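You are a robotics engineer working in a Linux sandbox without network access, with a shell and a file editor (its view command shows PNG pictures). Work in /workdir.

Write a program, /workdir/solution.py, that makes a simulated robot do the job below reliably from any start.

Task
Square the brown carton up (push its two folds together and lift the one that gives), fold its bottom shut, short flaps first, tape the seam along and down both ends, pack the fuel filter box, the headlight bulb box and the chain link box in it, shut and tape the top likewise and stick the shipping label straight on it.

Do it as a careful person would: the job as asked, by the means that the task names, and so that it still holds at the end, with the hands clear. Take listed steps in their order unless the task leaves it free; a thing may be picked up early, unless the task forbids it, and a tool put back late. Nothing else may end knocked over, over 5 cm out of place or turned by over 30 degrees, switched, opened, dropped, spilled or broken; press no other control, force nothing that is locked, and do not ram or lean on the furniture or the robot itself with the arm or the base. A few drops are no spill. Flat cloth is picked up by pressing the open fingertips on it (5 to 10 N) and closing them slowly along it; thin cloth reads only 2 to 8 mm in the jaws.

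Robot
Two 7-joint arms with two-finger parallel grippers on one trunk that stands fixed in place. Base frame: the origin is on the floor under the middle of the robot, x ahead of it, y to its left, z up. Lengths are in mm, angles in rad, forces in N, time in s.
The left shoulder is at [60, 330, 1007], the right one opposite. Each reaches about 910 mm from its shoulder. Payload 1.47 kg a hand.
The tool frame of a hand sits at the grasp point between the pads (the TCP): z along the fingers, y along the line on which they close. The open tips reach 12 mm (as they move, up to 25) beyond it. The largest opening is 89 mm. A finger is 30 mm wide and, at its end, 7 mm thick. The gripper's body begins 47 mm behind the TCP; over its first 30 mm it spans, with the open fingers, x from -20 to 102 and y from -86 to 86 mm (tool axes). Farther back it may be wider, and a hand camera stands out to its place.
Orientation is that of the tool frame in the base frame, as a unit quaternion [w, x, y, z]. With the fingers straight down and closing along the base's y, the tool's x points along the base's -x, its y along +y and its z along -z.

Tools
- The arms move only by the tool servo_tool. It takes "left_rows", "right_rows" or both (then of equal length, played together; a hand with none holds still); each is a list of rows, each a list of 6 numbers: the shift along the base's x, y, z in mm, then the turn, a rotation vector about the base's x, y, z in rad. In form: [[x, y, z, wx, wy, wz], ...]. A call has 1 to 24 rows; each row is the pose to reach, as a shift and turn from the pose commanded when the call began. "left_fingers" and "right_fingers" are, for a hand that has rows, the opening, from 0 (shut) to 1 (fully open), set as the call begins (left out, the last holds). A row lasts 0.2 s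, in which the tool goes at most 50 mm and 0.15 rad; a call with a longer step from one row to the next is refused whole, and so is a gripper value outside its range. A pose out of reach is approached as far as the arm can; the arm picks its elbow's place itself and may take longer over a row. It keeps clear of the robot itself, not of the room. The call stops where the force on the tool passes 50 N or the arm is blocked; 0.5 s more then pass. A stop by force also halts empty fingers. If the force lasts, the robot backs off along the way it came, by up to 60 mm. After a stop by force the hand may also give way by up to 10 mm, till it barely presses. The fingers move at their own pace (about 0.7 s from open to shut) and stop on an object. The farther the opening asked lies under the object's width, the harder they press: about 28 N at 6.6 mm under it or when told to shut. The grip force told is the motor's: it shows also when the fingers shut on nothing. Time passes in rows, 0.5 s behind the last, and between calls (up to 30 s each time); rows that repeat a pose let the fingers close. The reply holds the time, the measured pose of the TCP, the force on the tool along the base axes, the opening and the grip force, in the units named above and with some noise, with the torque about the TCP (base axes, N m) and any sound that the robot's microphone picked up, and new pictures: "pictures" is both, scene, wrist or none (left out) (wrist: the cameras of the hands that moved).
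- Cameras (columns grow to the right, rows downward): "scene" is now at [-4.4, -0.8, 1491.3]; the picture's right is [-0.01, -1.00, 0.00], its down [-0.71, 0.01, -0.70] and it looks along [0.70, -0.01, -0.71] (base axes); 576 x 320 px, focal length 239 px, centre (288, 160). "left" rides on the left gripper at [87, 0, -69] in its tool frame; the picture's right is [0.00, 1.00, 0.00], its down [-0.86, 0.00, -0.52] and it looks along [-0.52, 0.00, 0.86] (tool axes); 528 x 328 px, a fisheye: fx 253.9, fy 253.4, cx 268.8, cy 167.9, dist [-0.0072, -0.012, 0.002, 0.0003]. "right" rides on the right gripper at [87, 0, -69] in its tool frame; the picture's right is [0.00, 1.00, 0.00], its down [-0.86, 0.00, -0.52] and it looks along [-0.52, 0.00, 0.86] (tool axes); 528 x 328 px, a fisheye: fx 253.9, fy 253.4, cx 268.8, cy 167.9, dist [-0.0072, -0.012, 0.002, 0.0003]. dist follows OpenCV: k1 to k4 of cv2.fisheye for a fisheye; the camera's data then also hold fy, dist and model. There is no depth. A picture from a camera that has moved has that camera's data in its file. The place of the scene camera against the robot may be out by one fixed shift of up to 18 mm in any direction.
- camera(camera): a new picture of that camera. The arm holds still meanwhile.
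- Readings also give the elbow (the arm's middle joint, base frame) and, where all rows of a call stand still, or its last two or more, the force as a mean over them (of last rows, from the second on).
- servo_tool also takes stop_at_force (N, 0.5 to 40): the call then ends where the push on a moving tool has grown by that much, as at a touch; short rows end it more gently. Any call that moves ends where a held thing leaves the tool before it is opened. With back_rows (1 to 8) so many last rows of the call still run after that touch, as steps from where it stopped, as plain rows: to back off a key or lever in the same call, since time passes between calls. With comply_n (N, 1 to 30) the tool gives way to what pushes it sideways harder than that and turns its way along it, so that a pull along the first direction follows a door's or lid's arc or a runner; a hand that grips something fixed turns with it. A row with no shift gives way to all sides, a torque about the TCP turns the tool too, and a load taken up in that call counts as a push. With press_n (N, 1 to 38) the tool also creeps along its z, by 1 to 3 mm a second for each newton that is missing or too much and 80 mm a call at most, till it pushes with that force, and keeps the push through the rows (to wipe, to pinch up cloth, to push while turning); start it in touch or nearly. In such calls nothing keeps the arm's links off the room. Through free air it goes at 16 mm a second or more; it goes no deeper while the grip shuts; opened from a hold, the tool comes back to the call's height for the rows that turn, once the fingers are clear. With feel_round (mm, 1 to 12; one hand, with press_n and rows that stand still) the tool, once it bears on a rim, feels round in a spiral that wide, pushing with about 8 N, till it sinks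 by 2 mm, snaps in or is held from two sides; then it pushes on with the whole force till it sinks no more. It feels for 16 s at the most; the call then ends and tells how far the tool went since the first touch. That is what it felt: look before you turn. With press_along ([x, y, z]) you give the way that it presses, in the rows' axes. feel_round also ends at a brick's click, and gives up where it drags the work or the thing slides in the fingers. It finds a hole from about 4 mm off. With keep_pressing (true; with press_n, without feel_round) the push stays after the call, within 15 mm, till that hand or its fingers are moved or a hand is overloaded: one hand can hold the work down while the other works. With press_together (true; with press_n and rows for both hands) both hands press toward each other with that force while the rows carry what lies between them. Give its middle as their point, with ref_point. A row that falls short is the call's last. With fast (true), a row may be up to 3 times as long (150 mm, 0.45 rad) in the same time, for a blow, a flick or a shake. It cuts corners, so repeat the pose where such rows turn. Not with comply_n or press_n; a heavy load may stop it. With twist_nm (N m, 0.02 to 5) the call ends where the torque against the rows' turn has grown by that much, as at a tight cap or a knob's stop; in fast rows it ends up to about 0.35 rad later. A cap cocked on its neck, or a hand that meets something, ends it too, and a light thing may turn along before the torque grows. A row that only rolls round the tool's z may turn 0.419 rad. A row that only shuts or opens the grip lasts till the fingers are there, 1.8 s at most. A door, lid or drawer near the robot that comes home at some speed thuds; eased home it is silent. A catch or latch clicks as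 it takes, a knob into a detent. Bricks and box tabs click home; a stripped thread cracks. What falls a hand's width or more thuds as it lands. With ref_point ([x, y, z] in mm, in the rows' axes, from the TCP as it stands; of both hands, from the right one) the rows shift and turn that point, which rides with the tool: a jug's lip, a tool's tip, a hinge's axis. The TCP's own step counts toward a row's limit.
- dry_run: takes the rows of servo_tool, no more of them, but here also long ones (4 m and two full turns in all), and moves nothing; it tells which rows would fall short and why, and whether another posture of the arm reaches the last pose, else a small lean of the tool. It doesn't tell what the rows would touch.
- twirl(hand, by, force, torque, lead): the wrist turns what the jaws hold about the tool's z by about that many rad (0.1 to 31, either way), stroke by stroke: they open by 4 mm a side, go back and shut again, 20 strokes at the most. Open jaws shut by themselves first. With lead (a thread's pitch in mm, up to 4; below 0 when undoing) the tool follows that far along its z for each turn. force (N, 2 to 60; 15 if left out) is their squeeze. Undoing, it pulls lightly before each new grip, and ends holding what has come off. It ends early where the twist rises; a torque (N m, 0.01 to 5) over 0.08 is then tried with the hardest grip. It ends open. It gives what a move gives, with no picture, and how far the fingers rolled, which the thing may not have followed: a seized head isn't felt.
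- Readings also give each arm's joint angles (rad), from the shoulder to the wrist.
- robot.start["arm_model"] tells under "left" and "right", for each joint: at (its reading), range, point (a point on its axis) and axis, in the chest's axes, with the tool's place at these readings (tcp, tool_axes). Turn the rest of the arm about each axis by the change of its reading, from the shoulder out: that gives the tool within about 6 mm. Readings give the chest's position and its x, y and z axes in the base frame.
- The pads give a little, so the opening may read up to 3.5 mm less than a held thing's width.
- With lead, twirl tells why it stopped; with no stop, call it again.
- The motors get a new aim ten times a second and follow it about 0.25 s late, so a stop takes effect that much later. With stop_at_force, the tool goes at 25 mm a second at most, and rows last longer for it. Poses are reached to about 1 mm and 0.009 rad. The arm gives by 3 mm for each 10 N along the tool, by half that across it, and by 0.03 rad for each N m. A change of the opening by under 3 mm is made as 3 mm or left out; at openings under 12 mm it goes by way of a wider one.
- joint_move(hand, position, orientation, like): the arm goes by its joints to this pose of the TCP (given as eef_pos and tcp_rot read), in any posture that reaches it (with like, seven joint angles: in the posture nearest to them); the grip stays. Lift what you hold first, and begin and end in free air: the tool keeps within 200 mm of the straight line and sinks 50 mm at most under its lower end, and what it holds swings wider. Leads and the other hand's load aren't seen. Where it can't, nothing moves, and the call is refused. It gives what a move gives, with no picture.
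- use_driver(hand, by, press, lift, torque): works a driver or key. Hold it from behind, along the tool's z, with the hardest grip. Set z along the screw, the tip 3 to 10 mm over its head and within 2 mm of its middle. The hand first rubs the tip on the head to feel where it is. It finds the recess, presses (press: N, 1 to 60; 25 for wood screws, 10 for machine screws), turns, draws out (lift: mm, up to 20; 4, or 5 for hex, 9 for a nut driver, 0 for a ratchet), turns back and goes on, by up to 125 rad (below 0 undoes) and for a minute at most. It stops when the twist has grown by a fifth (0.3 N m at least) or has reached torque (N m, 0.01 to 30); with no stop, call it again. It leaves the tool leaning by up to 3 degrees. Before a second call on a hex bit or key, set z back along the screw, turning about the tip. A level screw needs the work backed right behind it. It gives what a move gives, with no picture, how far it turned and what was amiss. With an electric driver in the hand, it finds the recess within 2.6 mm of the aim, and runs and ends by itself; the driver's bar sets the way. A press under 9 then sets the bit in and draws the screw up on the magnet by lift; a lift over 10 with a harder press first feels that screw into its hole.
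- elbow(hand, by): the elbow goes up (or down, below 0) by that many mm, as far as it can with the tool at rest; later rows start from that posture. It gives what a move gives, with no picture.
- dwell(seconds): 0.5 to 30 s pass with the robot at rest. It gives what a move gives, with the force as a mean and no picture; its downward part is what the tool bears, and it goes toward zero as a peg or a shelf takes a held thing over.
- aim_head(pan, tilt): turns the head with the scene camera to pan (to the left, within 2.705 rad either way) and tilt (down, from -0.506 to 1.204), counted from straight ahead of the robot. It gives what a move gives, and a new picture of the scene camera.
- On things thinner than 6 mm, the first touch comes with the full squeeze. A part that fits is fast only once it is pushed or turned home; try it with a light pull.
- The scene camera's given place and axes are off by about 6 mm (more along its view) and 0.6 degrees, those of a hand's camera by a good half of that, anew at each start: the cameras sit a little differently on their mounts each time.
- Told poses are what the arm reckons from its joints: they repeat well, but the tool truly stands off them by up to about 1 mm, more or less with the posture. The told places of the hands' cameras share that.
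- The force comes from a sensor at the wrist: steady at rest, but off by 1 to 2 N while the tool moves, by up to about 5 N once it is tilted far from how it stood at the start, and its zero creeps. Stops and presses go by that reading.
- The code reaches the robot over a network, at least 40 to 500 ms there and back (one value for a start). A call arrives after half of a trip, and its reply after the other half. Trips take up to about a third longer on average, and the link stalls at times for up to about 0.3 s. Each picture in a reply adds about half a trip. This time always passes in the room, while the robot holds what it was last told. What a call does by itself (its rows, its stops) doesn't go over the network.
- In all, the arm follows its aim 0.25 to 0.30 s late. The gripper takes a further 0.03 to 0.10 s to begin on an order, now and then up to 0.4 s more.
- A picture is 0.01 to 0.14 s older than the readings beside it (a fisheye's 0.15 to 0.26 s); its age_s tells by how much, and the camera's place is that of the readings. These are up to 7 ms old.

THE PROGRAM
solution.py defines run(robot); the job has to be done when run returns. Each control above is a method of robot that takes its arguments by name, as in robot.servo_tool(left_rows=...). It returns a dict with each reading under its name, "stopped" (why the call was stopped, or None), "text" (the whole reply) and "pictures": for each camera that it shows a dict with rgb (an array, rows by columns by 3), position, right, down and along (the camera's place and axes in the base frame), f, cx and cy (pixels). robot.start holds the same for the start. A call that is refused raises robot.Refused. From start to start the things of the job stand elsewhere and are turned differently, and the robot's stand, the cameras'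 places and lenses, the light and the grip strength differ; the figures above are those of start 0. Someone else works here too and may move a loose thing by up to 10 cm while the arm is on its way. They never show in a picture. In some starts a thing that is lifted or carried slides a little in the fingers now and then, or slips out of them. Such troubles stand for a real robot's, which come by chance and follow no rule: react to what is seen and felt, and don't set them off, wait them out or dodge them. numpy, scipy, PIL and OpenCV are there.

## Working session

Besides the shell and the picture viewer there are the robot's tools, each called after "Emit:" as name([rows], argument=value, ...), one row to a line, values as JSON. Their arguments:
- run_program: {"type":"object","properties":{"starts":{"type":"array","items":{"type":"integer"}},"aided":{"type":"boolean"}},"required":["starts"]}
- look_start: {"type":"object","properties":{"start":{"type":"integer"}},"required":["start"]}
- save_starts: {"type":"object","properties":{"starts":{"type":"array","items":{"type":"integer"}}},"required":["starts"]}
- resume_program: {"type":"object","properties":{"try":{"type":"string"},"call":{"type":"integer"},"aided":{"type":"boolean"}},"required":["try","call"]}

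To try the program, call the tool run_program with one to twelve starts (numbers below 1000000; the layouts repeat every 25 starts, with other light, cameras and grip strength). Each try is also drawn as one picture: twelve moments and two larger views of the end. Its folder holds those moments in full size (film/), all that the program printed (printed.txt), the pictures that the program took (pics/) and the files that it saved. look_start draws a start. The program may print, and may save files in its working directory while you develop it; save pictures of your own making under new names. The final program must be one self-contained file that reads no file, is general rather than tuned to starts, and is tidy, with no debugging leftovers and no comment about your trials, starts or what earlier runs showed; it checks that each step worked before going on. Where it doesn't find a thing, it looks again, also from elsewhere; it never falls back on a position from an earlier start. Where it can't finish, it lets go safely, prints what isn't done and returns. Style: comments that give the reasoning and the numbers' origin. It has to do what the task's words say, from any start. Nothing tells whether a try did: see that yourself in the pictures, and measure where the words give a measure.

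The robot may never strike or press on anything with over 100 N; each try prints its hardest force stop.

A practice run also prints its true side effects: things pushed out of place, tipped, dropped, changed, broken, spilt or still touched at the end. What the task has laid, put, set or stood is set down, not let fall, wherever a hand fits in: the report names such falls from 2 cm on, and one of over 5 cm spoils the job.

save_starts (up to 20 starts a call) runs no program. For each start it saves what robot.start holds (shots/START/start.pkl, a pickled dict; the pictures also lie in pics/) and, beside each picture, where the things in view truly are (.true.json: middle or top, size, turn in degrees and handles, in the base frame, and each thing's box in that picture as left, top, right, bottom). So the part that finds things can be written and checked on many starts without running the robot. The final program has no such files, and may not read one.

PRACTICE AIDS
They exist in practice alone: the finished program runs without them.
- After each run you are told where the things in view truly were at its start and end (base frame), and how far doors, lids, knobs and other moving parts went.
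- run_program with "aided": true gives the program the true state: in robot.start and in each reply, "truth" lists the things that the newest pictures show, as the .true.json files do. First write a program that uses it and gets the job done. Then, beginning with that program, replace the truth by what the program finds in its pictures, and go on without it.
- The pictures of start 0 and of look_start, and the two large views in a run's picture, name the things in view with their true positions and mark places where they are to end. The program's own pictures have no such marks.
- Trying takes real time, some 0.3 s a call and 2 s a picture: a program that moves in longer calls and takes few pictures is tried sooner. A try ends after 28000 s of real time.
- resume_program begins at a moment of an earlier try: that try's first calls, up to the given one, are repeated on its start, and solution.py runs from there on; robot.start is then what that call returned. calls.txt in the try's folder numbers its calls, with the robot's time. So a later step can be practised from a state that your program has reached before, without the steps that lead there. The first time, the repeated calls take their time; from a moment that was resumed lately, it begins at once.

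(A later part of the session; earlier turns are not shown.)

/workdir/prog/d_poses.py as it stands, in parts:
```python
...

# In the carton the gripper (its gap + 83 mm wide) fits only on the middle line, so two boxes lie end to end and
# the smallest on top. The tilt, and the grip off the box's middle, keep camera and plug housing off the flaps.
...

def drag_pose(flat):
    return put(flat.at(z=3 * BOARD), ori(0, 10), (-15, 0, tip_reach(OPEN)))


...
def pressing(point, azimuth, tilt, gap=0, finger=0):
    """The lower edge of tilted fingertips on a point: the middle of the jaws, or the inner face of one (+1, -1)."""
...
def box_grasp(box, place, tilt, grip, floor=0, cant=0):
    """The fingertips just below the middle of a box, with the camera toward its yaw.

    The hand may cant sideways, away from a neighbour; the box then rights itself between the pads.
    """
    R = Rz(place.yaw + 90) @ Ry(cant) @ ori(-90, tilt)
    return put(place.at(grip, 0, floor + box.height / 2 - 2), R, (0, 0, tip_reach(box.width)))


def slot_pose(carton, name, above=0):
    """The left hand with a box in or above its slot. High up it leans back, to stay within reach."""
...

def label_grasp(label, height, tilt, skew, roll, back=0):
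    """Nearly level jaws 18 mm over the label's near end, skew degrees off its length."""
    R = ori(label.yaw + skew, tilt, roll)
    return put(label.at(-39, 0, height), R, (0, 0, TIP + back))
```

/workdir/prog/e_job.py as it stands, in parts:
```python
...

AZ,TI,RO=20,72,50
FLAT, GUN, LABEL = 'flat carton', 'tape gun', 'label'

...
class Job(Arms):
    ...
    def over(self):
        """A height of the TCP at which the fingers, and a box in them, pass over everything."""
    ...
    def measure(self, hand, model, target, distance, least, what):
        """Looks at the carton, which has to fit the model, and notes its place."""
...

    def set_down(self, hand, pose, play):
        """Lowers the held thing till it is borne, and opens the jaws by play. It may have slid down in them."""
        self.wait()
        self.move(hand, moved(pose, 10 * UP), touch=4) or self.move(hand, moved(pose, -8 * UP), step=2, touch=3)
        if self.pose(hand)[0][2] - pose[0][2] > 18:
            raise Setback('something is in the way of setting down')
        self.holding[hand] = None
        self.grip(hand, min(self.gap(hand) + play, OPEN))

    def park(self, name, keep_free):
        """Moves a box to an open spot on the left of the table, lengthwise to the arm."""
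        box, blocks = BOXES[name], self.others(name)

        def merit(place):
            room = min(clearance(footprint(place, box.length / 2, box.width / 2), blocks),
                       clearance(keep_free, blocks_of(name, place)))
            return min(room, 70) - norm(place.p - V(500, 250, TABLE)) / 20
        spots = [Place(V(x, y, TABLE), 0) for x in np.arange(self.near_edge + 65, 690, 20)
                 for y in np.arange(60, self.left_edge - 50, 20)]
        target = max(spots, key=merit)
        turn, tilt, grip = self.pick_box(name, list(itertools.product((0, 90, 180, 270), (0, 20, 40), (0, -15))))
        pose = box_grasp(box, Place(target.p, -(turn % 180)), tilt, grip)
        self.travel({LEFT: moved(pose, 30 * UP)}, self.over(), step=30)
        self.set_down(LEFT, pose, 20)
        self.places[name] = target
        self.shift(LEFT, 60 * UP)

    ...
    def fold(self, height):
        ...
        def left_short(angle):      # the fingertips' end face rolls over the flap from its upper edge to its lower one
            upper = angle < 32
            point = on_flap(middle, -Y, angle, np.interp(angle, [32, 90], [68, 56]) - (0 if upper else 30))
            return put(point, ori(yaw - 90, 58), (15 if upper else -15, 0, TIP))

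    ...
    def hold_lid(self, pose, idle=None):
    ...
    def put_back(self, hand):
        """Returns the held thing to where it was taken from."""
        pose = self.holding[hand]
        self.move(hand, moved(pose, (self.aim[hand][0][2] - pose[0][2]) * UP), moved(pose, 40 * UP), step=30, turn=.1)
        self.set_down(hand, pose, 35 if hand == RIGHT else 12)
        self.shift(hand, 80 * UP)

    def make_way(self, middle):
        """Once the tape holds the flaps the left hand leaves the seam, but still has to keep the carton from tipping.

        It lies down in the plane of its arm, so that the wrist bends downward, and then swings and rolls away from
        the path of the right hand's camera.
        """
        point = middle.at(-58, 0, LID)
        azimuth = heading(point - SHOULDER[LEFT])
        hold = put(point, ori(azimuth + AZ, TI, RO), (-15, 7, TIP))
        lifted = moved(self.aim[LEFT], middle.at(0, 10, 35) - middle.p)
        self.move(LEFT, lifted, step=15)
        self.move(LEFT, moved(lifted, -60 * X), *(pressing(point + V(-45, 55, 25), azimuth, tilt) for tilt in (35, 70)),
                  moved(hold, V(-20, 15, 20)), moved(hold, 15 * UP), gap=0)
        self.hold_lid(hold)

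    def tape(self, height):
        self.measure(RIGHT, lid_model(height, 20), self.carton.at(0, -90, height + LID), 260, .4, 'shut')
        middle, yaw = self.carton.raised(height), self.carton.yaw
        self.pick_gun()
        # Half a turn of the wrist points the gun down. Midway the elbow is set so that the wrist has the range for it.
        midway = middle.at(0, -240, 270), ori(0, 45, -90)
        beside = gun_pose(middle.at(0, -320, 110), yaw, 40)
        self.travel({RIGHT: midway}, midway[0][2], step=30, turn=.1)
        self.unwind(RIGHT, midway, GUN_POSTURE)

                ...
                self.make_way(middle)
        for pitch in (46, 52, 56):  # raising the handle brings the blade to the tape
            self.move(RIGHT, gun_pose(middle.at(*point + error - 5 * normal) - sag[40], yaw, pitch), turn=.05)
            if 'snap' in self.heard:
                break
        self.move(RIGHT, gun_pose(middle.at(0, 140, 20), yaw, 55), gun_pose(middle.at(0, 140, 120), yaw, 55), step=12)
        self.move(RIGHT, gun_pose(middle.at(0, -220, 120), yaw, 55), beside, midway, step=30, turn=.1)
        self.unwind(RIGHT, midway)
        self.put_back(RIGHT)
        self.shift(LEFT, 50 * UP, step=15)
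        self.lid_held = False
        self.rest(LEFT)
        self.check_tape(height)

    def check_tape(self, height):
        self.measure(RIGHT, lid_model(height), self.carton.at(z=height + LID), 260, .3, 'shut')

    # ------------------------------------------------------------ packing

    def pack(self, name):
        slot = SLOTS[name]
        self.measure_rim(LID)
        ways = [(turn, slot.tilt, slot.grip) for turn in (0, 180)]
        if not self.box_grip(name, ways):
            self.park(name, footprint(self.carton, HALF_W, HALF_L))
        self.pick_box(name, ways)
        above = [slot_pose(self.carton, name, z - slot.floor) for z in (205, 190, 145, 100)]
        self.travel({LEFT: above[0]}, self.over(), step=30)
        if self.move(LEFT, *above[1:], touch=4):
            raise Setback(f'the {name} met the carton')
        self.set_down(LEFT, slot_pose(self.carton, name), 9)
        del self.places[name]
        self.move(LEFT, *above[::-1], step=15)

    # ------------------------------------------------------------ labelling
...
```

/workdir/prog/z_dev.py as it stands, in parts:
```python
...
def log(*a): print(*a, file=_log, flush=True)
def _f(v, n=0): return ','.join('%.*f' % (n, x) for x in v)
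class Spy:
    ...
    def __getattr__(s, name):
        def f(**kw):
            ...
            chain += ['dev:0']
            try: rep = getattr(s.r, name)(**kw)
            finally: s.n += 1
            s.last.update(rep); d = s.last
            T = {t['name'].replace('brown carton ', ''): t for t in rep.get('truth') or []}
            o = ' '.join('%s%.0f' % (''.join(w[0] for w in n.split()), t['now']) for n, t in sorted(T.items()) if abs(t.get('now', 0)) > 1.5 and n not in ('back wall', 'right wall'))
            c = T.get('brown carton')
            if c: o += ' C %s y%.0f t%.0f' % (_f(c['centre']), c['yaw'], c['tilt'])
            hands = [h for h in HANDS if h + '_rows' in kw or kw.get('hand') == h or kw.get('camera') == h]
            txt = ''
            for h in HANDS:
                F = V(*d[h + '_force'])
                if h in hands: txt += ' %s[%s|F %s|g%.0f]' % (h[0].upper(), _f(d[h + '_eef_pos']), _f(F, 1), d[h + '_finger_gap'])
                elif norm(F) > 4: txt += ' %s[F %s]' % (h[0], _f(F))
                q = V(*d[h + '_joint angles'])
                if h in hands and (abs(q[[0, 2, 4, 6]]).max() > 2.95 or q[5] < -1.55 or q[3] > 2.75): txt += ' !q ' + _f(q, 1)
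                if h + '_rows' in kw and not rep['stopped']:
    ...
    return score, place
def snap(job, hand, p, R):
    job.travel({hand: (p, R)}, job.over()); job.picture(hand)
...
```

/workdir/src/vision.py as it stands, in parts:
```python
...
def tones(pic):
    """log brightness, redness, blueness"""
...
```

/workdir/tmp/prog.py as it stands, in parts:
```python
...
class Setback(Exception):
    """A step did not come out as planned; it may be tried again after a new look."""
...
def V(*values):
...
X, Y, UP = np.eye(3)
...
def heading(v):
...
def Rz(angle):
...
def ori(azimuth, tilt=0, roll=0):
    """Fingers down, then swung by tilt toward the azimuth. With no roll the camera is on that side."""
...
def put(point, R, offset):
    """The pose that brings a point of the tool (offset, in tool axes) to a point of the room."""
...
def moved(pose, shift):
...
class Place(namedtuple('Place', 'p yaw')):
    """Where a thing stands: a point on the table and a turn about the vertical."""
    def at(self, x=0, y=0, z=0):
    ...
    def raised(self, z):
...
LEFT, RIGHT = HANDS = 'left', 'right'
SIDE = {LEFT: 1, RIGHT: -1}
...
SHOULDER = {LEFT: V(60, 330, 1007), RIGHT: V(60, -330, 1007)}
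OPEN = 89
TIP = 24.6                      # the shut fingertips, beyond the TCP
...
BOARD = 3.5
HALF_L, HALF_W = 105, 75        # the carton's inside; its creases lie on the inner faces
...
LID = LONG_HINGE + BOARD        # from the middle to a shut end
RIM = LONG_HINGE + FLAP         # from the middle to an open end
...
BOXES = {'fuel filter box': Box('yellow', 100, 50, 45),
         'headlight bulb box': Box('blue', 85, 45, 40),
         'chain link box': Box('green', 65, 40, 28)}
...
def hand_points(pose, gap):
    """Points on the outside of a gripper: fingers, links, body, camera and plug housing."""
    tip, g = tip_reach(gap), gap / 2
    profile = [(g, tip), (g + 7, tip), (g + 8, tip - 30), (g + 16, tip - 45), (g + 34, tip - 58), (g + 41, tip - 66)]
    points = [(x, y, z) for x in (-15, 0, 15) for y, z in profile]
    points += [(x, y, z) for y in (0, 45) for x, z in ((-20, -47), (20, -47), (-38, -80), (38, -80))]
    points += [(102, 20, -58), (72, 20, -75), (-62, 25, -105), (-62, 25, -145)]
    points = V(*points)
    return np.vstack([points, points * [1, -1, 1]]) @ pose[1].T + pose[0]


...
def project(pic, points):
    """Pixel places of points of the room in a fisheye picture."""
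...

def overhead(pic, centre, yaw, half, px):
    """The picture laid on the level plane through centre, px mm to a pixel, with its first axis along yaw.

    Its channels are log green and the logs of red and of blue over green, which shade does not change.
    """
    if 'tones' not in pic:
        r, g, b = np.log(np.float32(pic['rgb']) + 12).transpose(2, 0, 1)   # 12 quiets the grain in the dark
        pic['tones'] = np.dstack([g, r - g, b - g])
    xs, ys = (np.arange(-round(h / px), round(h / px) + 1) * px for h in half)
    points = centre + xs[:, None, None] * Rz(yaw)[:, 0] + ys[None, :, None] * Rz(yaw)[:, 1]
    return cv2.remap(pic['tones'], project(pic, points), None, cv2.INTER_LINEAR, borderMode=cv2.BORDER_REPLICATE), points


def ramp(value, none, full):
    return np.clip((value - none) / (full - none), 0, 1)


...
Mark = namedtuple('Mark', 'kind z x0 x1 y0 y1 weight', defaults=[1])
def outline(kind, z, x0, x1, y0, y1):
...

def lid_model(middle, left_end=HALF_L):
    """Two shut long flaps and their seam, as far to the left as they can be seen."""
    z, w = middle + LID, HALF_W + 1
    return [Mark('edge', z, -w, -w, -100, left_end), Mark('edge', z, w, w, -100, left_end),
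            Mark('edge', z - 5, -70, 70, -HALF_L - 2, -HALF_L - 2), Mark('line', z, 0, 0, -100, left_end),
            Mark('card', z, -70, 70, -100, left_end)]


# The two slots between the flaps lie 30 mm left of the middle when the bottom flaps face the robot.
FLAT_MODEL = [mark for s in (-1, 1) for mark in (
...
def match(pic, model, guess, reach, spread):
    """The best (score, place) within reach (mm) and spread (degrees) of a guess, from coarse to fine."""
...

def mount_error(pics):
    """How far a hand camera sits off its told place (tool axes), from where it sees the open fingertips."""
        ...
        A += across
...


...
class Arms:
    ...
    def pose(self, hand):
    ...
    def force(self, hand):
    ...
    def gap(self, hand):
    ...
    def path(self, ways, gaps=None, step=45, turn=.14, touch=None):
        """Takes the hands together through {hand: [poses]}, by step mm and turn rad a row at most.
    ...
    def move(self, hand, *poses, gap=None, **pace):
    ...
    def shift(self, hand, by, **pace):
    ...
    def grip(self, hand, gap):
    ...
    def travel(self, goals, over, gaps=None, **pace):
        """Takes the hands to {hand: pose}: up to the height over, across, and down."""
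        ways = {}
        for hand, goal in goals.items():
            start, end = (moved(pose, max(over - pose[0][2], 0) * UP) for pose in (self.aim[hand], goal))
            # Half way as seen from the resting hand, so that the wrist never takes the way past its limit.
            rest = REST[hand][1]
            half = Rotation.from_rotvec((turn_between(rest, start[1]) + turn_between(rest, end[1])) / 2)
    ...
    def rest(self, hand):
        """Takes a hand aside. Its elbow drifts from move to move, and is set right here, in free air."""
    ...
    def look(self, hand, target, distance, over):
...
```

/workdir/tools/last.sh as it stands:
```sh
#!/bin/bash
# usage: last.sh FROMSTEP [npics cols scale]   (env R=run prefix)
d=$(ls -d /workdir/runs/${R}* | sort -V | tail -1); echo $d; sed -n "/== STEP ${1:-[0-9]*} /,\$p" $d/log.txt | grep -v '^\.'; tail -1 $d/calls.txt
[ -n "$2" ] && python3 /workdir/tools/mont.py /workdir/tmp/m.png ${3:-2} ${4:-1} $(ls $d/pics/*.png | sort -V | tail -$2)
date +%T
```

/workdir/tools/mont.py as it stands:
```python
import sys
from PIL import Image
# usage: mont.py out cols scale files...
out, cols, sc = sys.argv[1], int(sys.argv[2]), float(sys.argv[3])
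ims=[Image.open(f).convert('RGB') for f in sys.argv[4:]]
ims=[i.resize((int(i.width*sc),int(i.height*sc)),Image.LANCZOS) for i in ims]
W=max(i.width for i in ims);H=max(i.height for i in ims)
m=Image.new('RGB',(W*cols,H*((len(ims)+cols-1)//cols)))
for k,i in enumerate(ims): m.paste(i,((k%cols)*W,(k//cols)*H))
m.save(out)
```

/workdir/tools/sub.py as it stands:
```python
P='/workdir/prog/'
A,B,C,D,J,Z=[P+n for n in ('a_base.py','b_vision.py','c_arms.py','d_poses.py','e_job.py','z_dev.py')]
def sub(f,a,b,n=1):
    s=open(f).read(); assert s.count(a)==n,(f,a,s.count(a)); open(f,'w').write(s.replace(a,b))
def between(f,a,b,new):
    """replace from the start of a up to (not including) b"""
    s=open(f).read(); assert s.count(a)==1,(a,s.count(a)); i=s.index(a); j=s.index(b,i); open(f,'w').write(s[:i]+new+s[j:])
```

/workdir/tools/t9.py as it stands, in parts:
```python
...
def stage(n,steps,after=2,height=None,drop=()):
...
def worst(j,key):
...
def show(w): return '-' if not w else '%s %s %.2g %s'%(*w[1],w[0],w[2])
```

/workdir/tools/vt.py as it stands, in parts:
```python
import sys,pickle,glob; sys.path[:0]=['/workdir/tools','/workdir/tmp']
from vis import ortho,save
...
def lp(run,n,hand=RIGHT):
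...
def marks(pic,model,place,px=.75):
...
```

View /workdir/tmp/m.png

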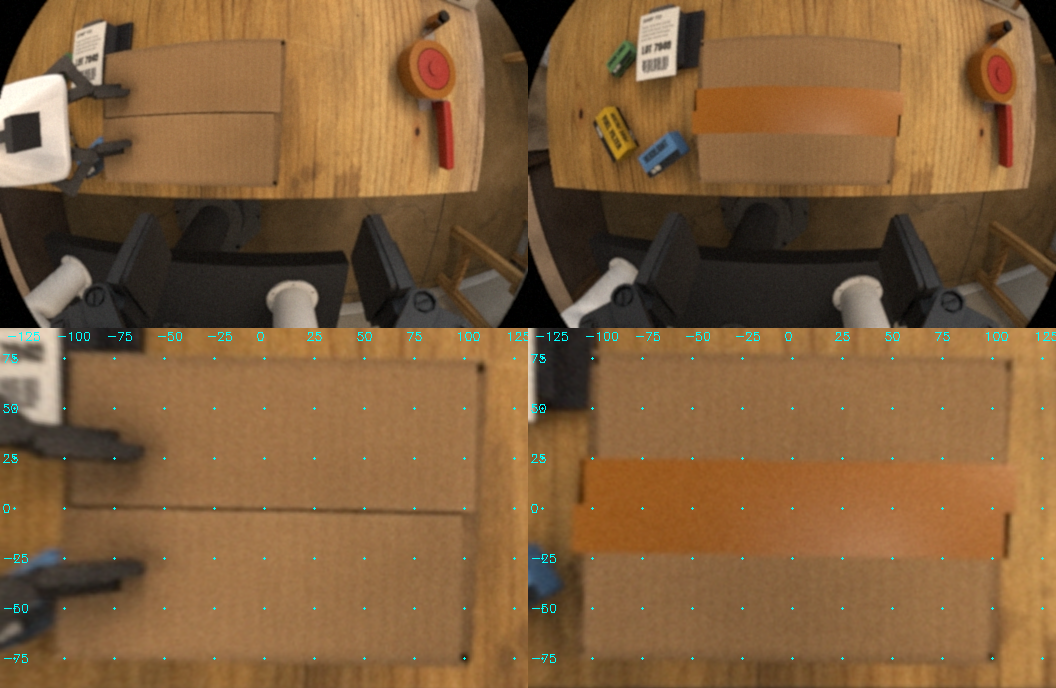

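```bash
cd /workdir && python3 - <<'E'
import sys; sys.path[:0]=['/workdir/tools']
from sub import *
between(B,"def overhead(","def ramp(",'''def tones(pic, points):
    """The picture at a grid of points: log green, and the logs of red and of blue over green, which shade leaves alone."""
    if 'tones' not in pic:
        r, g, b = np.log(np.float32(pic['rgb']) + 12).transpose(2, 0, 1)   # 12 quiets the grain in the dark
        pic['tones'] = np.dstack([g, r - g, b - g])
    return cv2.remap(pic['tones'], project(pic, points), None, cv2.INTER_LINEAR, borderMode=cv2.BORDER_REPLICATE)


def overhead(pic, centre, yaw, half, px):
    """The picture laid on the level plane through centre, px mm to a pixel, with its first axis along yaw."""
    xs, ys = (np.arange(-round(h / px), round(h / px) + 1) * px for h in half)
    points = centre + xs[:, None, None] * Rz(yaw)[:, 0] + ys[None, :, None] * Rz(yaw)[:, 1]
    return tones(pic, points), points


''')
between(B,"def lid_model","# The two slots",'''def lid_model(middle):
    """The right part of two shut long flaps, and their seam; the left hand covers the rest."""
    z, w = middle + LID, HALF_W + 1
    return [Mark('edge', z, -w, -w, -100, 20), Mark('edge', z, w, w, -100, 20), Mark('line', z, 0, 0, -100, 20),
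            Mark('edge', z - 5, -70, 70, -HALF_L - 1, -HALF_L - 1), Mark('card', z, -70, 70, -100, 20)]


def taped_model(middle):
    """A shut end, with the 48 mm tape along it."""
    z = middle + LID
    return outline('edge', z - 1, -HALF_W - 1, HALF_W + 1, -HALF_L, HALF_L) + outline('edge', z, -24, 24, -107, 107)[2:]


''')
sub(B,"def mount_error(",'''def taped(pic, middle, y, z):
    """Whether the carton's middle line is redder than the card beside it, at (y, z) in the carton's axes."""
    def redness(xs):
        return np.median(tones(pic, V([middle.at(x, y, z) for x in xs])) @ V(0, 1, -1))
    return redness(range(-14, 15, 2)) - redness([s * x for s in (-1, 1) for x in range(40, 66, 3)]) > .12


def mount_error(''')
sub(J,"lid_model(height, 20), self.carton.at(0, -90, height + LID), 260, .4,","lid_model(height), self.carton.at(0, -90, height + LID), 260, .52,")
between(J,"        self.put_back(RIGHT)\n        self.shift(LEFT, 50","    # ------------------------------------------------------------ packing",'''        self.shift(LEFT, 50 * UP, step=15)
        self.lid_held = False
        self.move(LEFT, pressing(middle.at(-80, 60, 180), -45, 70), pressing(middle.at(-80, 60, 180), -55, 30))
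        self.rest(LEFT)
        self.put_back(RIGHT)
        self.check_tape(height)

    def check_tape(self, height):
        """Looks at the seam from above, and at each end from its side."""
        pic = self.measure(RIGHT, taped_model(height), self.carton.at(z=height + LID), 260, .45, 'shut')
        middle = self.carton.raised(height)
        seen = [taped(pic, middle, y, LID) for y in range(-90, 91, 30)]
        for hand in (RIGHT, LEFT):
            pic = self.look(hand, middle.at(0, SIDE[hand] * 290), 250, self.over())
            seen += [taped(pic, middle, SIDE[hand] * (HALF_L + BOARD), z) for z in (32, 14)]
        if not all(seen):
            raise Setback('the tape does not run along the seam and down both ends')

''')
sub(C,"""        ways = {}
        for hand, goal in goals.items():
""","""        ways = {}
        for hand, goal in goals.items():
            if norm(self.force(hand)) < 3 < norm(self.aim[hand][0] - self.pose(hand)[0]) - 2:
                self.aim[hand] = self.pose(hand)        # it has given way, as both hands do at a touch of either
""")
sub(Z,"def snap(","""_taped = taped
def taped(pic, middle, y, z):
    f = lambda xs: np.median(tones(pic, V([middle.at(x, y, z) for x in xs])) @ V(0, 1, -1))
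    print('%.2f' % (f(range(-14, 15, 2)) - f([s * x for s in (-1, 1) for x in range(40, 66, 3)])), file=_log, end=' tape\\n' if y == 90 or z == 14 else ' ')
    return _taped(pic, middle, y, z)
def snap(""")
E
python3 tools/build.py; cd tools; python3 - <<'E'
from t9 import *
for n in (0,2,19):
      for st,h in (((3,4),2*RIM),((9,10),LID+RIM)):
        j=stage(n,st,height=h,drop=BOXES)
        q=np.array([t[0][LEFT] for t in j.robot.trace])
        print(n,q.min(0),q.max(0),show(worst(j,'ERR')),show(worst(j,'rJ')),show(worst(j,'rlink')),show(worst(j,'llink')),show(worst(j,'lJ')))
E
cd ..;python3 - <<'E'
import sys; sys.path[:0]=['/workdir/tools']
from vt import *
a,T,r=lp('047',89); b,T,r=lp('047',167)
g=Place(V(500,-180,800),0)
s,p=match(a,lid_model(RIM),g,25,8); print(s,p,marks(a,lid_model(RIM),p))
s,p=match(b,taped_model(RIM),g,25,8); print(s,p,marks(b,taped_model(RIM),p))
E
python3 tools/build.py 6 10 047
```

```text
0 [-0.2 -0.6 -0.4  1.  -0.1 -0.8 -1.9] [1.3 0.6 0.8 2.6 1.3 1.3 0.3] - - - - -
0 [ 0.1 -0.6 -0.5  1.3 -0.1 -0.9 -2.1] [1.3 0.6 0.2 2.6 1.5 1.2 0.1] - - - - -
2 [-0.6 -0.7 -0.4  1.3 -0.1 -0.9 -1.9] [1.1 0.4 1.3 2.6 1.4 1.2 0.3] - - - - -
2 [-1.4 -0.6 -0.5  0.9 -0.  -1.3 -3. ] [1.7 0.6 2.  2.6 3.  1.1 0.2] tape:1153 ERR -29 l[ 0.8  0.4  0.2  1.2  3.  -1.  -3. ] - - - tape:1153 lJ5 0.05 
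19 [-1.4 -0.6 -0.3  0.5 -0.2 -1.5 -3. ] [1.1 0.8 2.  2.6 2.9 1.1 0.5] tape:1153 ERR -6.6 l[ 0.9  0.8  0.7  0.5  2.5 -1.4 -2.9] tape:1121 rJ7 0.23  - - tape:1153 lJ7 0.19 
19 [-1.4 -0.6 -0.5  0.2  0.  -1.6 -3. ] [1.8 0.9 2.  2.6 3.  1.1 0.3] - - - - tape:1153 lJ5 0.05 
0.702700525225565 Place(p=array([ 502.1, -180.9,  800. ]), yaw=np.float64(-1.2161839990984333)) ['edge 0.66', 'edge 0.64', 'line 0.61', 'edge 0.61', 'card 1.00']
0.6148896828349462 Place(p=array([ 502.9, -181.7,  800. ]), yaw=np.float64(-1.2048177934993873)) ['edge 0.60', 'edge 0.55', 'edge 0.54', 'edge 0.66', 'edge 0.59', 'edge 0.75']
resume try 047_start2 call 180
```

```bash
cd /workdir && python3 - <<'E'
import sys; sys.path[:0]=['/workdir/tools']
from sub import *
sub(D,"def label_grasp(",'''def way_aside(middle):
    """Poses that take the left hand off the seam and down on the near flap.

    It lies down in the plane of its arm, so that the wrist bends downward, under the right forearm. Then it swings
    and rolls out of the way of the right hand's camera.
    """
    point = middle.at(-58, 0, LID)
    azimuth = heading(point - SHOULDER[LEFT])
    hold = put(point, ori(azimuth + 20, 72, 50), (-15, 7, TIP))
    return [*(pressing(point + V(-45, 55, 25), azimuth, tilt) for tilt in (35, 70)),
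            moved(hold, V(-20, 15, 20)), moved(hold, 15 * UP), hold]


def label_grasp(''')
between(J,"    def make_way(","    def tape(self",'''    def make_way(self, middle):
        """Once the tape holds the flaps the left hand leaves the seam, but it still has to keep the carton from tipping."""
        *way, hold = way_aside(middle)
        self.shift(LEFT, middle.at(0, 10, 35) - middle.p, step=15)
        self.move(LEFT, moved(self.aim[LEFT], -60 * X), *way, gap=0)
        self.hold_lid(hold)

''')
sub(J,"AZ,TI,RO=20,72,50\n","")
between(J,"        self.shift(LEFT, 50 * UP, step=15)\n        self.lid_held","        self.rest(LEFT)\n        self.put_back","""        self.move(LEFT, *way_aside(middle)[::-1])
        self.lid_held = False
""")
E
python3 tools/build.py; cd tools; python3 - <<'E'
from t9 import *
for n in (0,2,19):
      for st,h in (((3,4),2*RIM),((9,10),LID+RIM)):
        j=stage(n,st,height=h,drop=BOXES)
        q=np.array([t[0][LEFT] for t in j.robot.trace])
        print(n,q.min(0),q.max(0),show(worst(j,'ERR')),show(worst(j,'rJ')),show(worst(j,'rlink')),show(worst(j,'llink')),show(worst(j,'lJ')))
E
cd ..; python3 tools/build.py 6 10 047
```

```text
0 [ 0.1 -0.6 -0.4  1.  -0.1 -0.8 -1.9] [ 1.3  0.6 -0.   2.6  1.3  1.3  0.3] - - - - -
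0 [ 0.1 -0.6 -0.5  1.3 -0.1 -0.9 -2.1] [1.3 0.6 0.2 2.6 1.5 1.2 0.1] - - - - -
2 [ 0.1 -0.7 -0.4  1.3 -0.2 -0.9 -1.9] [1.1 0.4 0.3 2.6 1.4 1.2 0.3] - - - - -
2 [ 0.1 -0.7 -0.5  1.4 -0.3 -1.  -2.1] [ 1.7  0.6 -0.   2.6  1.5  1.1  0.2] - - - - -
19 [ 0.1 -0.6 -0.3  1.4 -0.2 -0.9 -1.9] [1.1 0.5 0.5 2.6 1.4 1.1 0.5] - tape:1125 rJ7 0.23  - - -
19 [ 0.1 -0.8 -0.6  1.5 -0.4 -0.9 -2.1] [ 1.8  0.7 -0.   2.6  1.6  1.1  0.3] - - - - -
resume try 047_start2 call 180
```

Emit:
resume_program(try="047_start2", call=180, aided=true)

```text
start 2: the program ran to its end; ended at 470 s after 30 calls; force stops 0; side effects: lot carton is still touched; lot carton back is still touched; lot carton front top is still touched; picture: runs/048_start2/film.png
truly, at the start (base frame, mm): brown carton middle [550.0, -185.0, 802.0], turned -90.0 degrees; fuel filter box middle [477.0, 179.0, 822.0], turned -147.0 degrees; brown carton inside top [508.0, -185.0, 878.0], turned -90.0 degrees; headlight bulb box middle [433.0, 63.0, 820.0], turned -59.0 degrees; chain link box middle [627.0, 164.0, 814.0], turned -51.0 degrees; shipping label middle [622.0, 40.0, 875.0], turned -90.0 degrees; brown carton left bottom flap middle [468.0, -155.0, 808.0], turned to 0.0 degrees (shut 90.0, open 0.0); brown carton front bottom flap middle [464.0, -185.0, 802.0], turned to 0.0 degrees (shut 90.0, open 0.0); brown carton back bottom flap middle [464.0, -335.0, 811.0], turned to 0.0 degrees (shut 90.0, open 0.0); brown carton left wall middle [550.0, -155.0, 808.0], turned to 2.0 degrees (shut 90.0, open 0.0); brown carton back wall middle [550.0, -335.0, 811.0], turned to 178.0 degrees (shut 90.0, open 0.0); brown carton left top flap middle [632.0, -155.0, 808.0], turned to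 0.0 degrees (shut 90.0, open 0.0); label stand middle [640.0, 40.0, 837.0], turned -90.0 degrees; brown carton front top flap middle [636.0, -185.0, 802.0], turned to 0.0 degrees (shut 90.0, open 0.0); brown carton back top flap middle [636.0, -335.0, 811.0], turned to 0.0 degrees (shut 90.0, open 0.0)
truly, at the end (base frame, mm): brown carton middle [468.0, 338.0, 1130.0], turned -31.0 degrees; fuel filter box middle [470.0, 249.0, 1110.0], turned 150.0 degrees; headlight bulb box middle [433.0, 63.0, 820.0], turned -59.0 degrees; chain link box middle [627.0, 164.0, 814.0], turned -51.0 degrees; shipping label middle [622.0, 40.0, 875.0], turned -90.0 degrees; brown carton front bottom flap middle [447.0, 305.0, 1082.0], turned to 89.9 degrees (shut 90.0, open 0.0); brown carton back wall middle [393.0, 204.0, 1132.0], turned to 92.2 degrees (shut 90.0, open 0.0); brown carton right top flap middle [523.0, 216.0, 1212.0], turned to -0.0 degrees (shut 90.0, open 0.0); brown carton back top flap middle [395.0, 205.0, 1218.0], turned to 1.3 degrees (shut 90.0, open 0.0); brown carton front top flap middle [469.0, 338.0, 1216.0], turned to -0.4 degrees (shut 90.0, open 0.0); brown carton left wall middle [339.0, 326.0, 1132.0], turned to 87.8 degrees (shut 90.0, open 0.0); brown carton left top flap middle [340.0, 326.0, 1215.0], turned to 0.0 degrees (shut 90.0, open 0.0); label stand middle [640.0, 40.0, 837.0], turned -90.0 degrees
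truly, parts that move: brown carton left bottom flap turns from 90 (shut) to 0 (open) degrees: 0 at the start, 0 to 90 on the way, 89.7 at the end; brown carton front bottom flap turns from 90 (shut) to 0 (open) degrees: 0 at the start, 0 to 90.3 on the way, 89.9 at the end; brown carton back bottom flap turns from 90 (shut) to 0 (open) degrees: 0 at the start, 0 to 90.3 on the way, 89.5 at the end; brown carton left wall turns from 90 (shut) to 0 (open) degrees: 2 at the start, 2 to 87.8 on the way, 87.8 at the end; brown carton back wall turns from 90 (shut) to 0 (open) degrees: 178 at the start, 92.2 to 178 on the way, 92.2 at the end; brown carton left top flap turns from 90 (shut) to 0 (open) degrees: 0 at the start, 0 to 0 on the way, 0 at the end; brown carton front top flap turns from 90 (shut) to 0 (open) degrees: 0 at the start, -1.3 to 0.6 on the way, -0.4 at the end; brown carton back top flap turns from 90 (shut) to 0 (open) degrees: 0 at the start, 0 to 1.3 on the way, 1.3 at the end
SETBACK pack the headlight bulb box the carton is not seen standing open
```

```bash
cd /workdir && tools/last.sh 6 | sed 's/[bflr]bf\(90\|89\) //g' | grep -v roll_to
```

```text
/workdir/runs/048_start2
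== STEP 6 pack the fuel filter box call 180 398s
 # match carton 0.77 507.5,-180.0 1.6 moved 7.5,0.0
 # match fuel filter box 0.78 477.6,179.1 32.7 moved -1.0,3.5
 193 pick_box:849   L[457,166,921|F 0.3,-0.1,-0.2|g74]   
 194 pick_box:850   L[458,166,842|F -0.2,-0.3,0.0|g74] lw88 C 582,-176,850 y-89 t90  
 195 take:857 grip  L[458,167,841|F 0.1,0.0,0.3|g50]   
 196 take:862   L[457,167,922|F 0.3,0.0,-1.0|g50] lw88 C 582,-176,850 y-89 t90  
 198 pack:1183   L[508,-202,941|F -0.4,-0.1,-1.0|g50]   
 200 set_down:867   L[508,-203,858|F -0.5,-0.4,-0.8|g50] lw88 C 582,-176,850 y-89 t90  
 201 set_down:867   L[508,-203,849|F -0.1,-0.2,0.4|g50]   touch
 202 set_down:871 grip  L[508,-203,849|F -0.4,-0.1,-0.5|g54] lw88 C 584,-176,850 y-90 t90  
 203 pack:1187   L[508,-204,1045|F -0.2,-0.1,-2.4|g54] lw88 C 584,-177,1046 y-90 t89  
== STEP 7 pack the headlight bulb box call 203 458s
 # match carton 0.48 493.9,-175.8 0.8 moved -13.6,4.1
 # match carton 0.51 493.5,-115.1 0.8 moved -14.0,64.9
!! SETBACK pack the headlight bulb box the carton is not seen standing open
 210 dev:0   lw88 C 468,338,1130 y-31 t89  
210 469.4 s camera
03:47:37
```

```bash
cd /workdir
python3 - <<'E'
import sys; sys.path[:0]=['/workdir/tools']
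from sub import *
sub(A,"(g + 34, tip - 58), (g + 41, tip - 66)]","(g + 34, tip - 58), (52 + .8 * g, -38 - .6 * g)]")
between(D,"# In the carton the gripper","def drag_pose","""# In the carton the gripper (147 mm wide round the largest box) fits only on the middle line, so two boxes lie end
# to end and the smallest on top. The tilt, and the grip off the box's middle, keep camera and plug off the flaps.
Slot = namedtuple('Slot', 'y floor tilt grip')
SLOTS = {'fuel filter box': Slot(48, 2 * BOARD, 0, 13),
         'headlight bulb box': Slot(-53, 2 * BOARD, 25, -18),
         'chain link box': Slot(40, 2 * BOARD + 45, 0, 5)}
WIDEST_GAP = 52.5               # that the knuckles have room for between the long walls


""")
sub(D,'''"""The fingertips just below the middle of a box, with''','''"""The fingertips 18 mm down the sides of a box, with''')
sub(D,"floor + box.height / 2 - 2)","floor + box.height - 18)")
sub(J,"""        if self.move(LEFT, *above[1:], touch=4):""","""        if self.move(LEFT, *above[1:], touch=6):""")
sub(J,"""        self.set_down(LEFT, slot_pose(self.carton, name), 9)
        del self.places[name]
        self.move(LEFT, *above[::-1], step=15)
""","""        self.set_down(LEFT, slot_pose(self.carton, name), min(BOXES[name].width + 6, WIDEST_GAP))
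        del self.places[name]
        self.move(LEFT, slot_pose(self.carton, name, 30), step=8)
        self.move(LEFT, *above[::-1], gap=30, step=20)
""")
sub(J,'''def set_down(self, hand, pose, play):
        """Lowers the held thing till it is borne, and opens the jaws by play.''','''def set_down(self, hand, pose, gap):
        """Lowers the held thing till it is borne, and opens the jaws.''')
sub(J,"self.grip(hand, min(self.gap(hand) + play, OPEN))","self.grip(hand, min(gap, OPEN))")
sub(J,"self.set_down(LEFT, pose, 20)","self.set_down(LEFT, pose, self.gap(LEFT) + 20)")
sub(J,"self.set_down(hand, pose, 35 if hand == RIGHT else 12)","self.set_down(hand, pose, self.gap(hand) + (35 if hand == RIGHT else 12))")
sub(J,"- (0 if upper else 30))","- (0 if upper else 30), -12)")
sub(Z,"            hands = [h","            if chain[0].startswith(('pack', 'set_down', 'park', 'take', 'carry')) or chain[1].startswith(('pack', 'set_down', 'park')): o += ''.join(' %s %s y%.0f t%.0f' % (n[:2], _f(T[n]['centre']), T[n]['yaw'], T[n]['tilt']) for n in BOXES if n in T and norm(V(*T[n]['centre'])[:2] - d['left_eef_pos'][:2]) < 70)\n            hands = [h")
E
python3 tools/build.py 6 10 047
```

```text
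resume try 047_start2 call 180
```

Emit:
resume_program(try="047_start2", call=180, aided=true)

```text
start 2: the program ran to its end; ended at 693 s after 137 calls; force stops 0; side effects: lot carton back top is still touched; lot gun is still touched; picture: runs/049_start2/film.png
truly, at the start (base frame, mm): brown carton middle [550.0, -185.0, 802.0], turned -90.0 degrees; fuel filter box middle [477.0, 179.0, 822.0], turned -147.0 degrees; brown carton inside top [508.0, -185.0, 878.0], turned -90.0 degrees; headlight bulb box middle [433.0, 63.0, 820.0], turned -59.0 degrees; chain link box middle [627.0, 164.0, 814.0], turned -51.0 degrees; shipping label middle [622.0, 40.0, 875.0], turned -90.0 degrees; brown carton left bottom flap middle [468.0, -155.0, 808.0], turned to 0.0 degrees (shut 90.0, open 0.0); brown carton front bottom flap middle [464.0, -185.0, 802.0], turned to 0.0 degrees (shut 90.0, open 0.0); brown carton back bottom flap middle [464.0, -335.0, 811.0], turned to 0.0 degrees (shut 90.0, open 0.0); brown carton left wall middle [550.0, -155.0, 808.0], turned to 2.0 degrees (shut 90.0, open 0.0); brown carton back wall middle [550.0, -335.0, 811.0], turned to 178.0 degrees (shut 90.0, open 0.0); brown carton left top flap middle [632.0, -155.0, 808.0], turned to 0.0 degrees (shut 90.0, open 0.0); label stand middle [640.0, 40.0, 837.0], turned -90.0 degrees; brown carton front top flap middle [636.0, -185.0, 802.0], turned to 0.0 degrees (shut 90.0, open 0.0); brown carton back top flap middle [636.0, -335.0, 811.0], turned to 0.0 degrees (shut 90.0, open 0.0)
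truly, at the end (base frame, mm): brown carton middle [587.0, -175.0, 850.0], turned -89.0 degrees; chain link box middle [511.0, -139.0, 866.0], turned -88.0 degrees; shipping label middle [622.0, 40.0, 875.0], turned -90.0 degrees; brown carton back top flap middle [472.0, -184.0, 898.0], turned to 90.2 degrees (shut 90.0, open 0.0); brown carton back wall middle [434.0, -184.0, 850.0], turned to 92.4 degrees (shut 90.0, open 0.0); red tape gun middle [511.0, -245.0, 1057.0], turned -88.0 degrees; brown carton left top flap middle [511.0, -111.0, 894.0], turned to 89.9 degrees (shut 90.0, open 0.0); brown carton right top flap middle [511.0, -248.0, 894.0], turned to 89.9 degrees (shut 90.0, open 0.0); brown carton front top flap middle [549.0, -176.0, 898.0], turned to 90.2 degrees (shut 90.0, open 0.0); brown carton left wall middle [508.0, -73.0, 850.0], turned to 87.6 degrees (shut 90.0, open 0.0); brown carton right wall middle [513.0, -286.0, 850.0], turned to 87.6 degrees (shut 90.0, open 0.0); brown carton left bottom flap middle [511.0, -111.0, 805.0], turned to 89.7 degrees (shut 90.0, open 0.0); label stand middle [640.0, 40.0, 837.0], turned -90.0 degrees
truly, parts that move: brown carton left bottom flap turns from 90 (shut) to 0 (open) degrees: 0 at the start, 0 to 89.7 on the way, 89.7 at the end; brown carton front bottom flap turns from 90 (shut) to 0 (open) degrees: 0 at the start, 0 to 90 on the way, 90 at the end; brown carton back bottom flap turns from 90 (shut) to 0 (open) degrees: 0 at the start, 0 to 90 on the way, 90 at the end; brown carton left wall turns from 90 (shut) to 0 (open) degrees: 2 at the start, 2 to 87.7 on the way, 87.6 at the end; brown carton back wall turns from 90 (shut) to 0 (open) degrees: 178 at the start, 92.3 to 178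 on the way, 92.4 at the end; brown carton left top flap turns from 90 (shut) to 0 (open) degrees: 0 at the start, 0 to 90 on the way, 89.9 at the end; brown carton front top flap turns from 90 (shut) to 0 (open) degrees: 0 at the start, -1.1 to 90.3 on the way, 90.2 at the end; brown carton back top flap turns from 90 (shut) to 0 (open) degrees: 0 at the start, -1.1 to 90.3 on the way, 90.2 at the end
SETBACK tape the top the flaps are not shut
EXC  += ''.join(' %s %s y%.0f t%.0f' % (n[:2], _f(T[n]['centre']), T[n]['yaw'], T[n]['tilt']) for n in BOXES if n in T and norm(V(*T[n]['centre'])[:2] - d['left_eef_pos'][:2]) < 70)
                                                                             ~~~~~^^^
IndexError: list index out of range
```

```bash
cd /workdir && tools/last.sh 6 | sed 's/[bflr]bf\(90\|89\) //g; s/l\[F[^]]*\]//' | grep -v roll_to
```

```text
/workdir/runs/049_start2
== STEP 6 pack the fuel filter box call 180 398s
 # match carton 0.77 507.6,-180.0 1.6 moved 7.6,0.0
 # match fuel filter box 0.76 477.7,179.1 33.2 moved -1.0,3.5
 193 pick_box:850   L[488,187,930|F 0.0,-0.4,-0.1|g74] lw88 C 582,-176,850 y-89 t90 fu 477,179,822 y-147 t0  
 194 pick_box:851   L[488,187,850|F 0.4,-0.4,0.0|g74] lw88 C 582,-176,850 y-89 t90 fu 477,179,822 y-147 t0  
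 195 take:858 grip  L[488,186,851|F 0.0,-0.1,0.0|g50] lw88 C 582,-176,850 y-89 t90  
 196 take:863   L[489,186,930|F 0.0,0.0,-1.2|g50] lw88 C 582,-176,850 y-89 t90 fu 477,179,902 y-147 t0  
 198 pack:1184   L[506,-145,950|F -0.1,-0.2,-0.8|g50] lw88 C 582,-176,850 y-89 t90 fu 506,-131,922 y92 t0  
 200 set_down:868   L[506,-144,867|F -0.2,0.0,-1.1|g50] lw88 C 582,-176,850 y-89 t90 fu 506,-131,839 y92 t0  
 201 set_down:868   L[507,-145,858|F 0.1,-0.1,0.1|g50] lw88 C 582,-176,850 y-90 t90 fu 506,-131,830 y92 t0  touch
 202 set_down:872 grip  L[507,-145,859|F -0.2,0.0,-0.1|g52] lw88 C 583,-176,850 y-90 t90 fu 507,-131,830 y92 t0  
 203 pack:1188   L[506,-145,887|F -0.3,0.1,-0.2|g52]   
 204 pack:1189   L[507,-153,1054|F -0.2,-0.1,-0.2|g30] lw88 C 583,-176,850 y-90 t90 fu 507,-131,830 y92 t0  
== STEP 7 pack the headlight bulb box call 204 455s
 # match carton 0.75 506.8,-180.0 1.2 moved -0.7,-0.0
 # match headlight bulb box 0.81 434.1,63.3 -59.3 moved 0.3,2.5
 217 pick_box:850   L[420,87,924|F -0.3,-0.2,-0.3|g69] lw88 C 583,-176,850 y-90 t90 he 433,63,820 y-59 t0  
 218 pick_box:851   L[420,87,844|F -0.1,0.0,0.1|g69]   
 219 take:858 grip  L[420,88,844|F -0.1,-0.1,0.2|g44] lw88 C 583,-176,850 y-90 t90  
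 220 take:863   L[420,88,924|F -0.4,-0.2,-1.0|g44] lw88 C 583,-176,850 y-90 t90 he 435,63,900 y-60 t0  
 222 pack:1184   L[508,-205,943|F -0.4,-0.1,-0.3|g44] lw88 C 583,-176,850 y-90 t90 he 508,-234,919 y-89 t0  
 224 set_down:868   L[508,-205,861|F 0.1,-0.2,-0.5|g44] lw88 C 583,-176,850 y-90 t90 he 508,-234,836 y-89 t0  
 225 set_down:868   L[508,-205,852|F 0.0,-0.8,0.6|g44] lw88 C 583,-176,850 y-90 t90 he 509,-234,828 y-89 t0  touch
 226 set_down:872 grip  L[508,-205,852|F -0.1,-0.1,0.0|g51]   
 227 pack:1188   L[507,-204,881|F -0.1,-0.3,-0.3|g51]   
 228 pack:1189   L[507,-205,1048|F 0.0,0.0,-0.5|g30] lw88 C 583,-176,850 y-90 t90 he 509,-234,828 y-89 t0  
== STEP 8 pack the chain link box call 228 508s
 # match carton 0.75 506.8,-179.2 0.8 moved -0.0,0.7
 # match chain link box 0.79 628.1,163.9 -52.0 moved 3.2,-3.9
 241 pick_box:850   L[632,160,914|F -0.4,0.0,0.0|g64] lw88 C 583,-176,850 y-90 t90 ch 627,164,814 y-51 t0  
 242 pick_box:851   L[632,160,834|F -0.2,0.0,-0.1|g64]   
 243 take:858 grip  L[632,160,835|F 0.0,-0.2,0.0|g40] lw88 C 583,-176,850 y-90 t90  
 244 take:863   L[631,160,914|F -0.4,0.0,-1.2|g40] lw88 C 583,-176,850 y-90 t90 ch 627,165,894 y-52 t0  
 246 pack:1184   L[506,-144,935|F -0.3,-0.1,-1.2|g40] lw88 C 583,-176,850 y-90 t90 fu 507,-131,830 y92 t0 ch 506,-138,914 y-89 t0  
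 248 set_down:868   L[507,-144,897|F -0.1,0.2,-1.2|g40] lw88 C 583,-176,850 y-90 t90 fu 507,-131,830 y92 t0 ch 507,-138,876 y-89 t0  
 249 set_down:868   L[506,-144,888|F 0.1,-0.4,0.0|g40] lw88 C 583,-176,850 y-90 t90 fu 507,-131,830 y92 t0 ch 506,-138,867 y-89 t0  touch
 250 set_down:872 grip  L[506,-144,888|F 0.2,-0.1,-0.1|g46] lw88 C 583,-176,850 y-90 t90 fu 507,-131,830 y92 t0 ch 507,-138,866 y-89 t0  
 251 pack:1188   L[506,-144,917|F 0.1,-0.1,-0.2|g46]   
 252 pack:1189   L[507,-152,1039|F -0.2,-0.2,0.0|g30] lw88 C 583,-176,850 y-90 t90 fu 507,-131,830 y92 t0 ch 507,-138,866 y-89 t0  
== STEP 9 fold the top shut call 252 559s
 # match carton 0.75 506.8,-179.2 0.8 moved 0.0,0.0
 260 fold:1057   L[494,-90,929|F 0.9,-0.8,4.4|g0] R[508,-181,926|F -0.4,-3.0,3.9|g89] ltf77 lw88 rtf76 C 585,-174,850 y-88 t90  
 261 fold:1057   L[493,-88,924|F -0.3,-0.1,0.0|g0] R[508,-179,913|F -0.6,-2.0,6.0|g90] ltf87 lw88 rtf88 C 585,-174,850 y-88 t90  
 262 fold:1063   L[492,-47,1034|F -0.4,-0.4,-0.1|g0] r[F 1,-2,5] ltf87 lw88 rtf89 C 585,-174,850 y-88 t90  
 263 fold:1064   L[584,-104,1007|F 0.1,0.0,-0.2|g0] r[F 1,-1,4] ltf88 lw88 rtf89 C 585,-174,850 y-88 t90  
 264 fold:1066   L[531,-104,979|F 2.2,-0.7,4.6|g0] r[F 1,-1,4] ftf40 ltf88 lw88 rtf90 C 585,-174,850 y-88 t90  
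 265 fold:1067    R[507,-179,1018|F 0.3,0.0,0.0|g89] ftf40 ltf88 lw88 rtf83 C 585,-174,850 y-88 t90  
 266 fold:1068   L[505,-106,922|F -0.8,-1.1,3.9|g0] ftf90 ltf90 lw88 rtf90 C 585,-174,850 y-88 t90  
 268 bear:541   R[549,-193,927|F -3.8,-1.2,10.3|g0] ftf90 ltf90 lw88 rtf90 C 585,-174,850 y-88 t90  
 269 bear:546   R[549,-193,926|F -7.8,-2.1,16.0|g0]   
 271 fold:1079   L[507,-102,934|F -0.7,1.9,5.6|g48] r[F -1,-1,14] btf81 ftf90 ltf90 lw88 rtf90 C 587,-174,850 y-89 t90  
 272 bear:541   L[508,-102,926|F -0.4,1.4,6.9|g48] r[F -1,-1,14] btf90 ftf90 ltf90 lw88 rtf90 C 587,-174,850 y-89 t90  
 273 bear:546   L[508,-102,926|F -2.3,3.0,11.0|g48] r[F -1,-1,14]   
 274 bear:546   L[508,-102,926|F -3.6,4.4,14.9|g49] r[F -1,-1,13]   
 275 fold:1081    R[551,-252,978|F -0.2,-0.6,0.3|g0] btf90 ftf90 ltf90 lw88 rtf90 C 587,-174,850 y-89 t90  
== STEP 10 tape the top call 275 617s
 # match carton 0.70 509.1,-180.0 1.6 moved 2.3,-0.7
 # match tape gun 0.89 471.4,-606.7 9.5 moved 1.5,0.3
 282 pick_gun:1094    R[506,-601,893|F -1.0,-0.4,1.0|g60]   
 283 pick_gun:1095    R[507,-601,832|F -0.7,-0.6,0.9|g60] btf90 ftf90 ltf90 lw88 rtf90 C 587,-175,850 y-89 t90  
 284 take:858 grip   R[506,-600,833|F -0.7,-0.4,0.9|g22]   
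 285 take:863    R[506,-601,913|F -0.7,-0.6,-3.1|g22] btf90 ftf90 ltf90 lw88 rtf90 C 587,-175,850 y-89 t90 fu 511,-131,830 y93 t0 ch 510,-138,866 y-88 t0  
 289 tape:1126    R[511,-367,1116|F -1.0,0.2,-2.8|g22]   
 291 tape:1126    R[511,-380,1045|F -1.0,-0.3,-3.2|g22]   
 311 make_way:1109   L[505,-93,947|F -0.2,-0.3,0.1|g48]  heard rip !STOP stopped in row 3 (left hand): the held thing left the tool; the commanded pose is now the measured one
 312 make_way:1109   L[506,-94,949|F -0.3,-0.2,0.0|g48]   
 313 make_way:1110   L[432,-178,940|F 0.4,0.0,0.4|g0]   
 314 bear:541   L[431,-178,920|F -2.3,1.2,5.6|g0]   
 315 bear:546   L[431,-178,919|F -3.1,3.4,10.6|g0]   
 316 bear:546   L[431,-178,918|F -5.4,5.0,14.7|g0]   
!! SETBACK tape the top the flaps are not shut
Traceback (most recent call last):
  File "solution.py", line 1351, in run
    try: step(); break
         ~~~~^^
  File "solution.py", line 1255, in <lambda>
    ('tape the top', lambda: self.tape(LID)),
                             ~~~~~~~~~^^^^^
  File "solution.py", line 1148, in tape
    self.make_way(middle)
    ~~~~~~~~~~~~~^^^^^^^^
  File "solution.py", line 1111, in make_way
    self.hold_lid(hold)
    ~~~~~~~~~~~~~^^^^^^
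  File "solution.py", line 1086, in hold_lid
    raise Setback('the flaps are not shut')
<run_path>.Setback: the flaps are not shut

During handling of the above exception, another exception occurred:

Traceback (most recent call last):
  File "solution.py", line 1354, in run
    spy.camera(camera='scene')
    ~~~~~~~~~~^^^^^^^^^^^^^^^^
  File "solution.py", line 1298, in f
    if chain[0].startswith(('pack', 'set_down', 'park', 'take', 'carry')) or chain[1].startswith(('pack', 'set_down', 'park')): o += ''.join(' %s %s y%.0f t%.0f' % (n[:2], _f(T[n]['centre']), T[n]['yaw'], T[n]['tilt']) for n in BOXES if n in T and norm(V(*T[n]['centre'])[:2] - d['left_eef_pos'][:2]) < 70)
                                                                             ~~~~~^^^
IndexError: list index out of range

317 693.0 s camera
04:02:39
```

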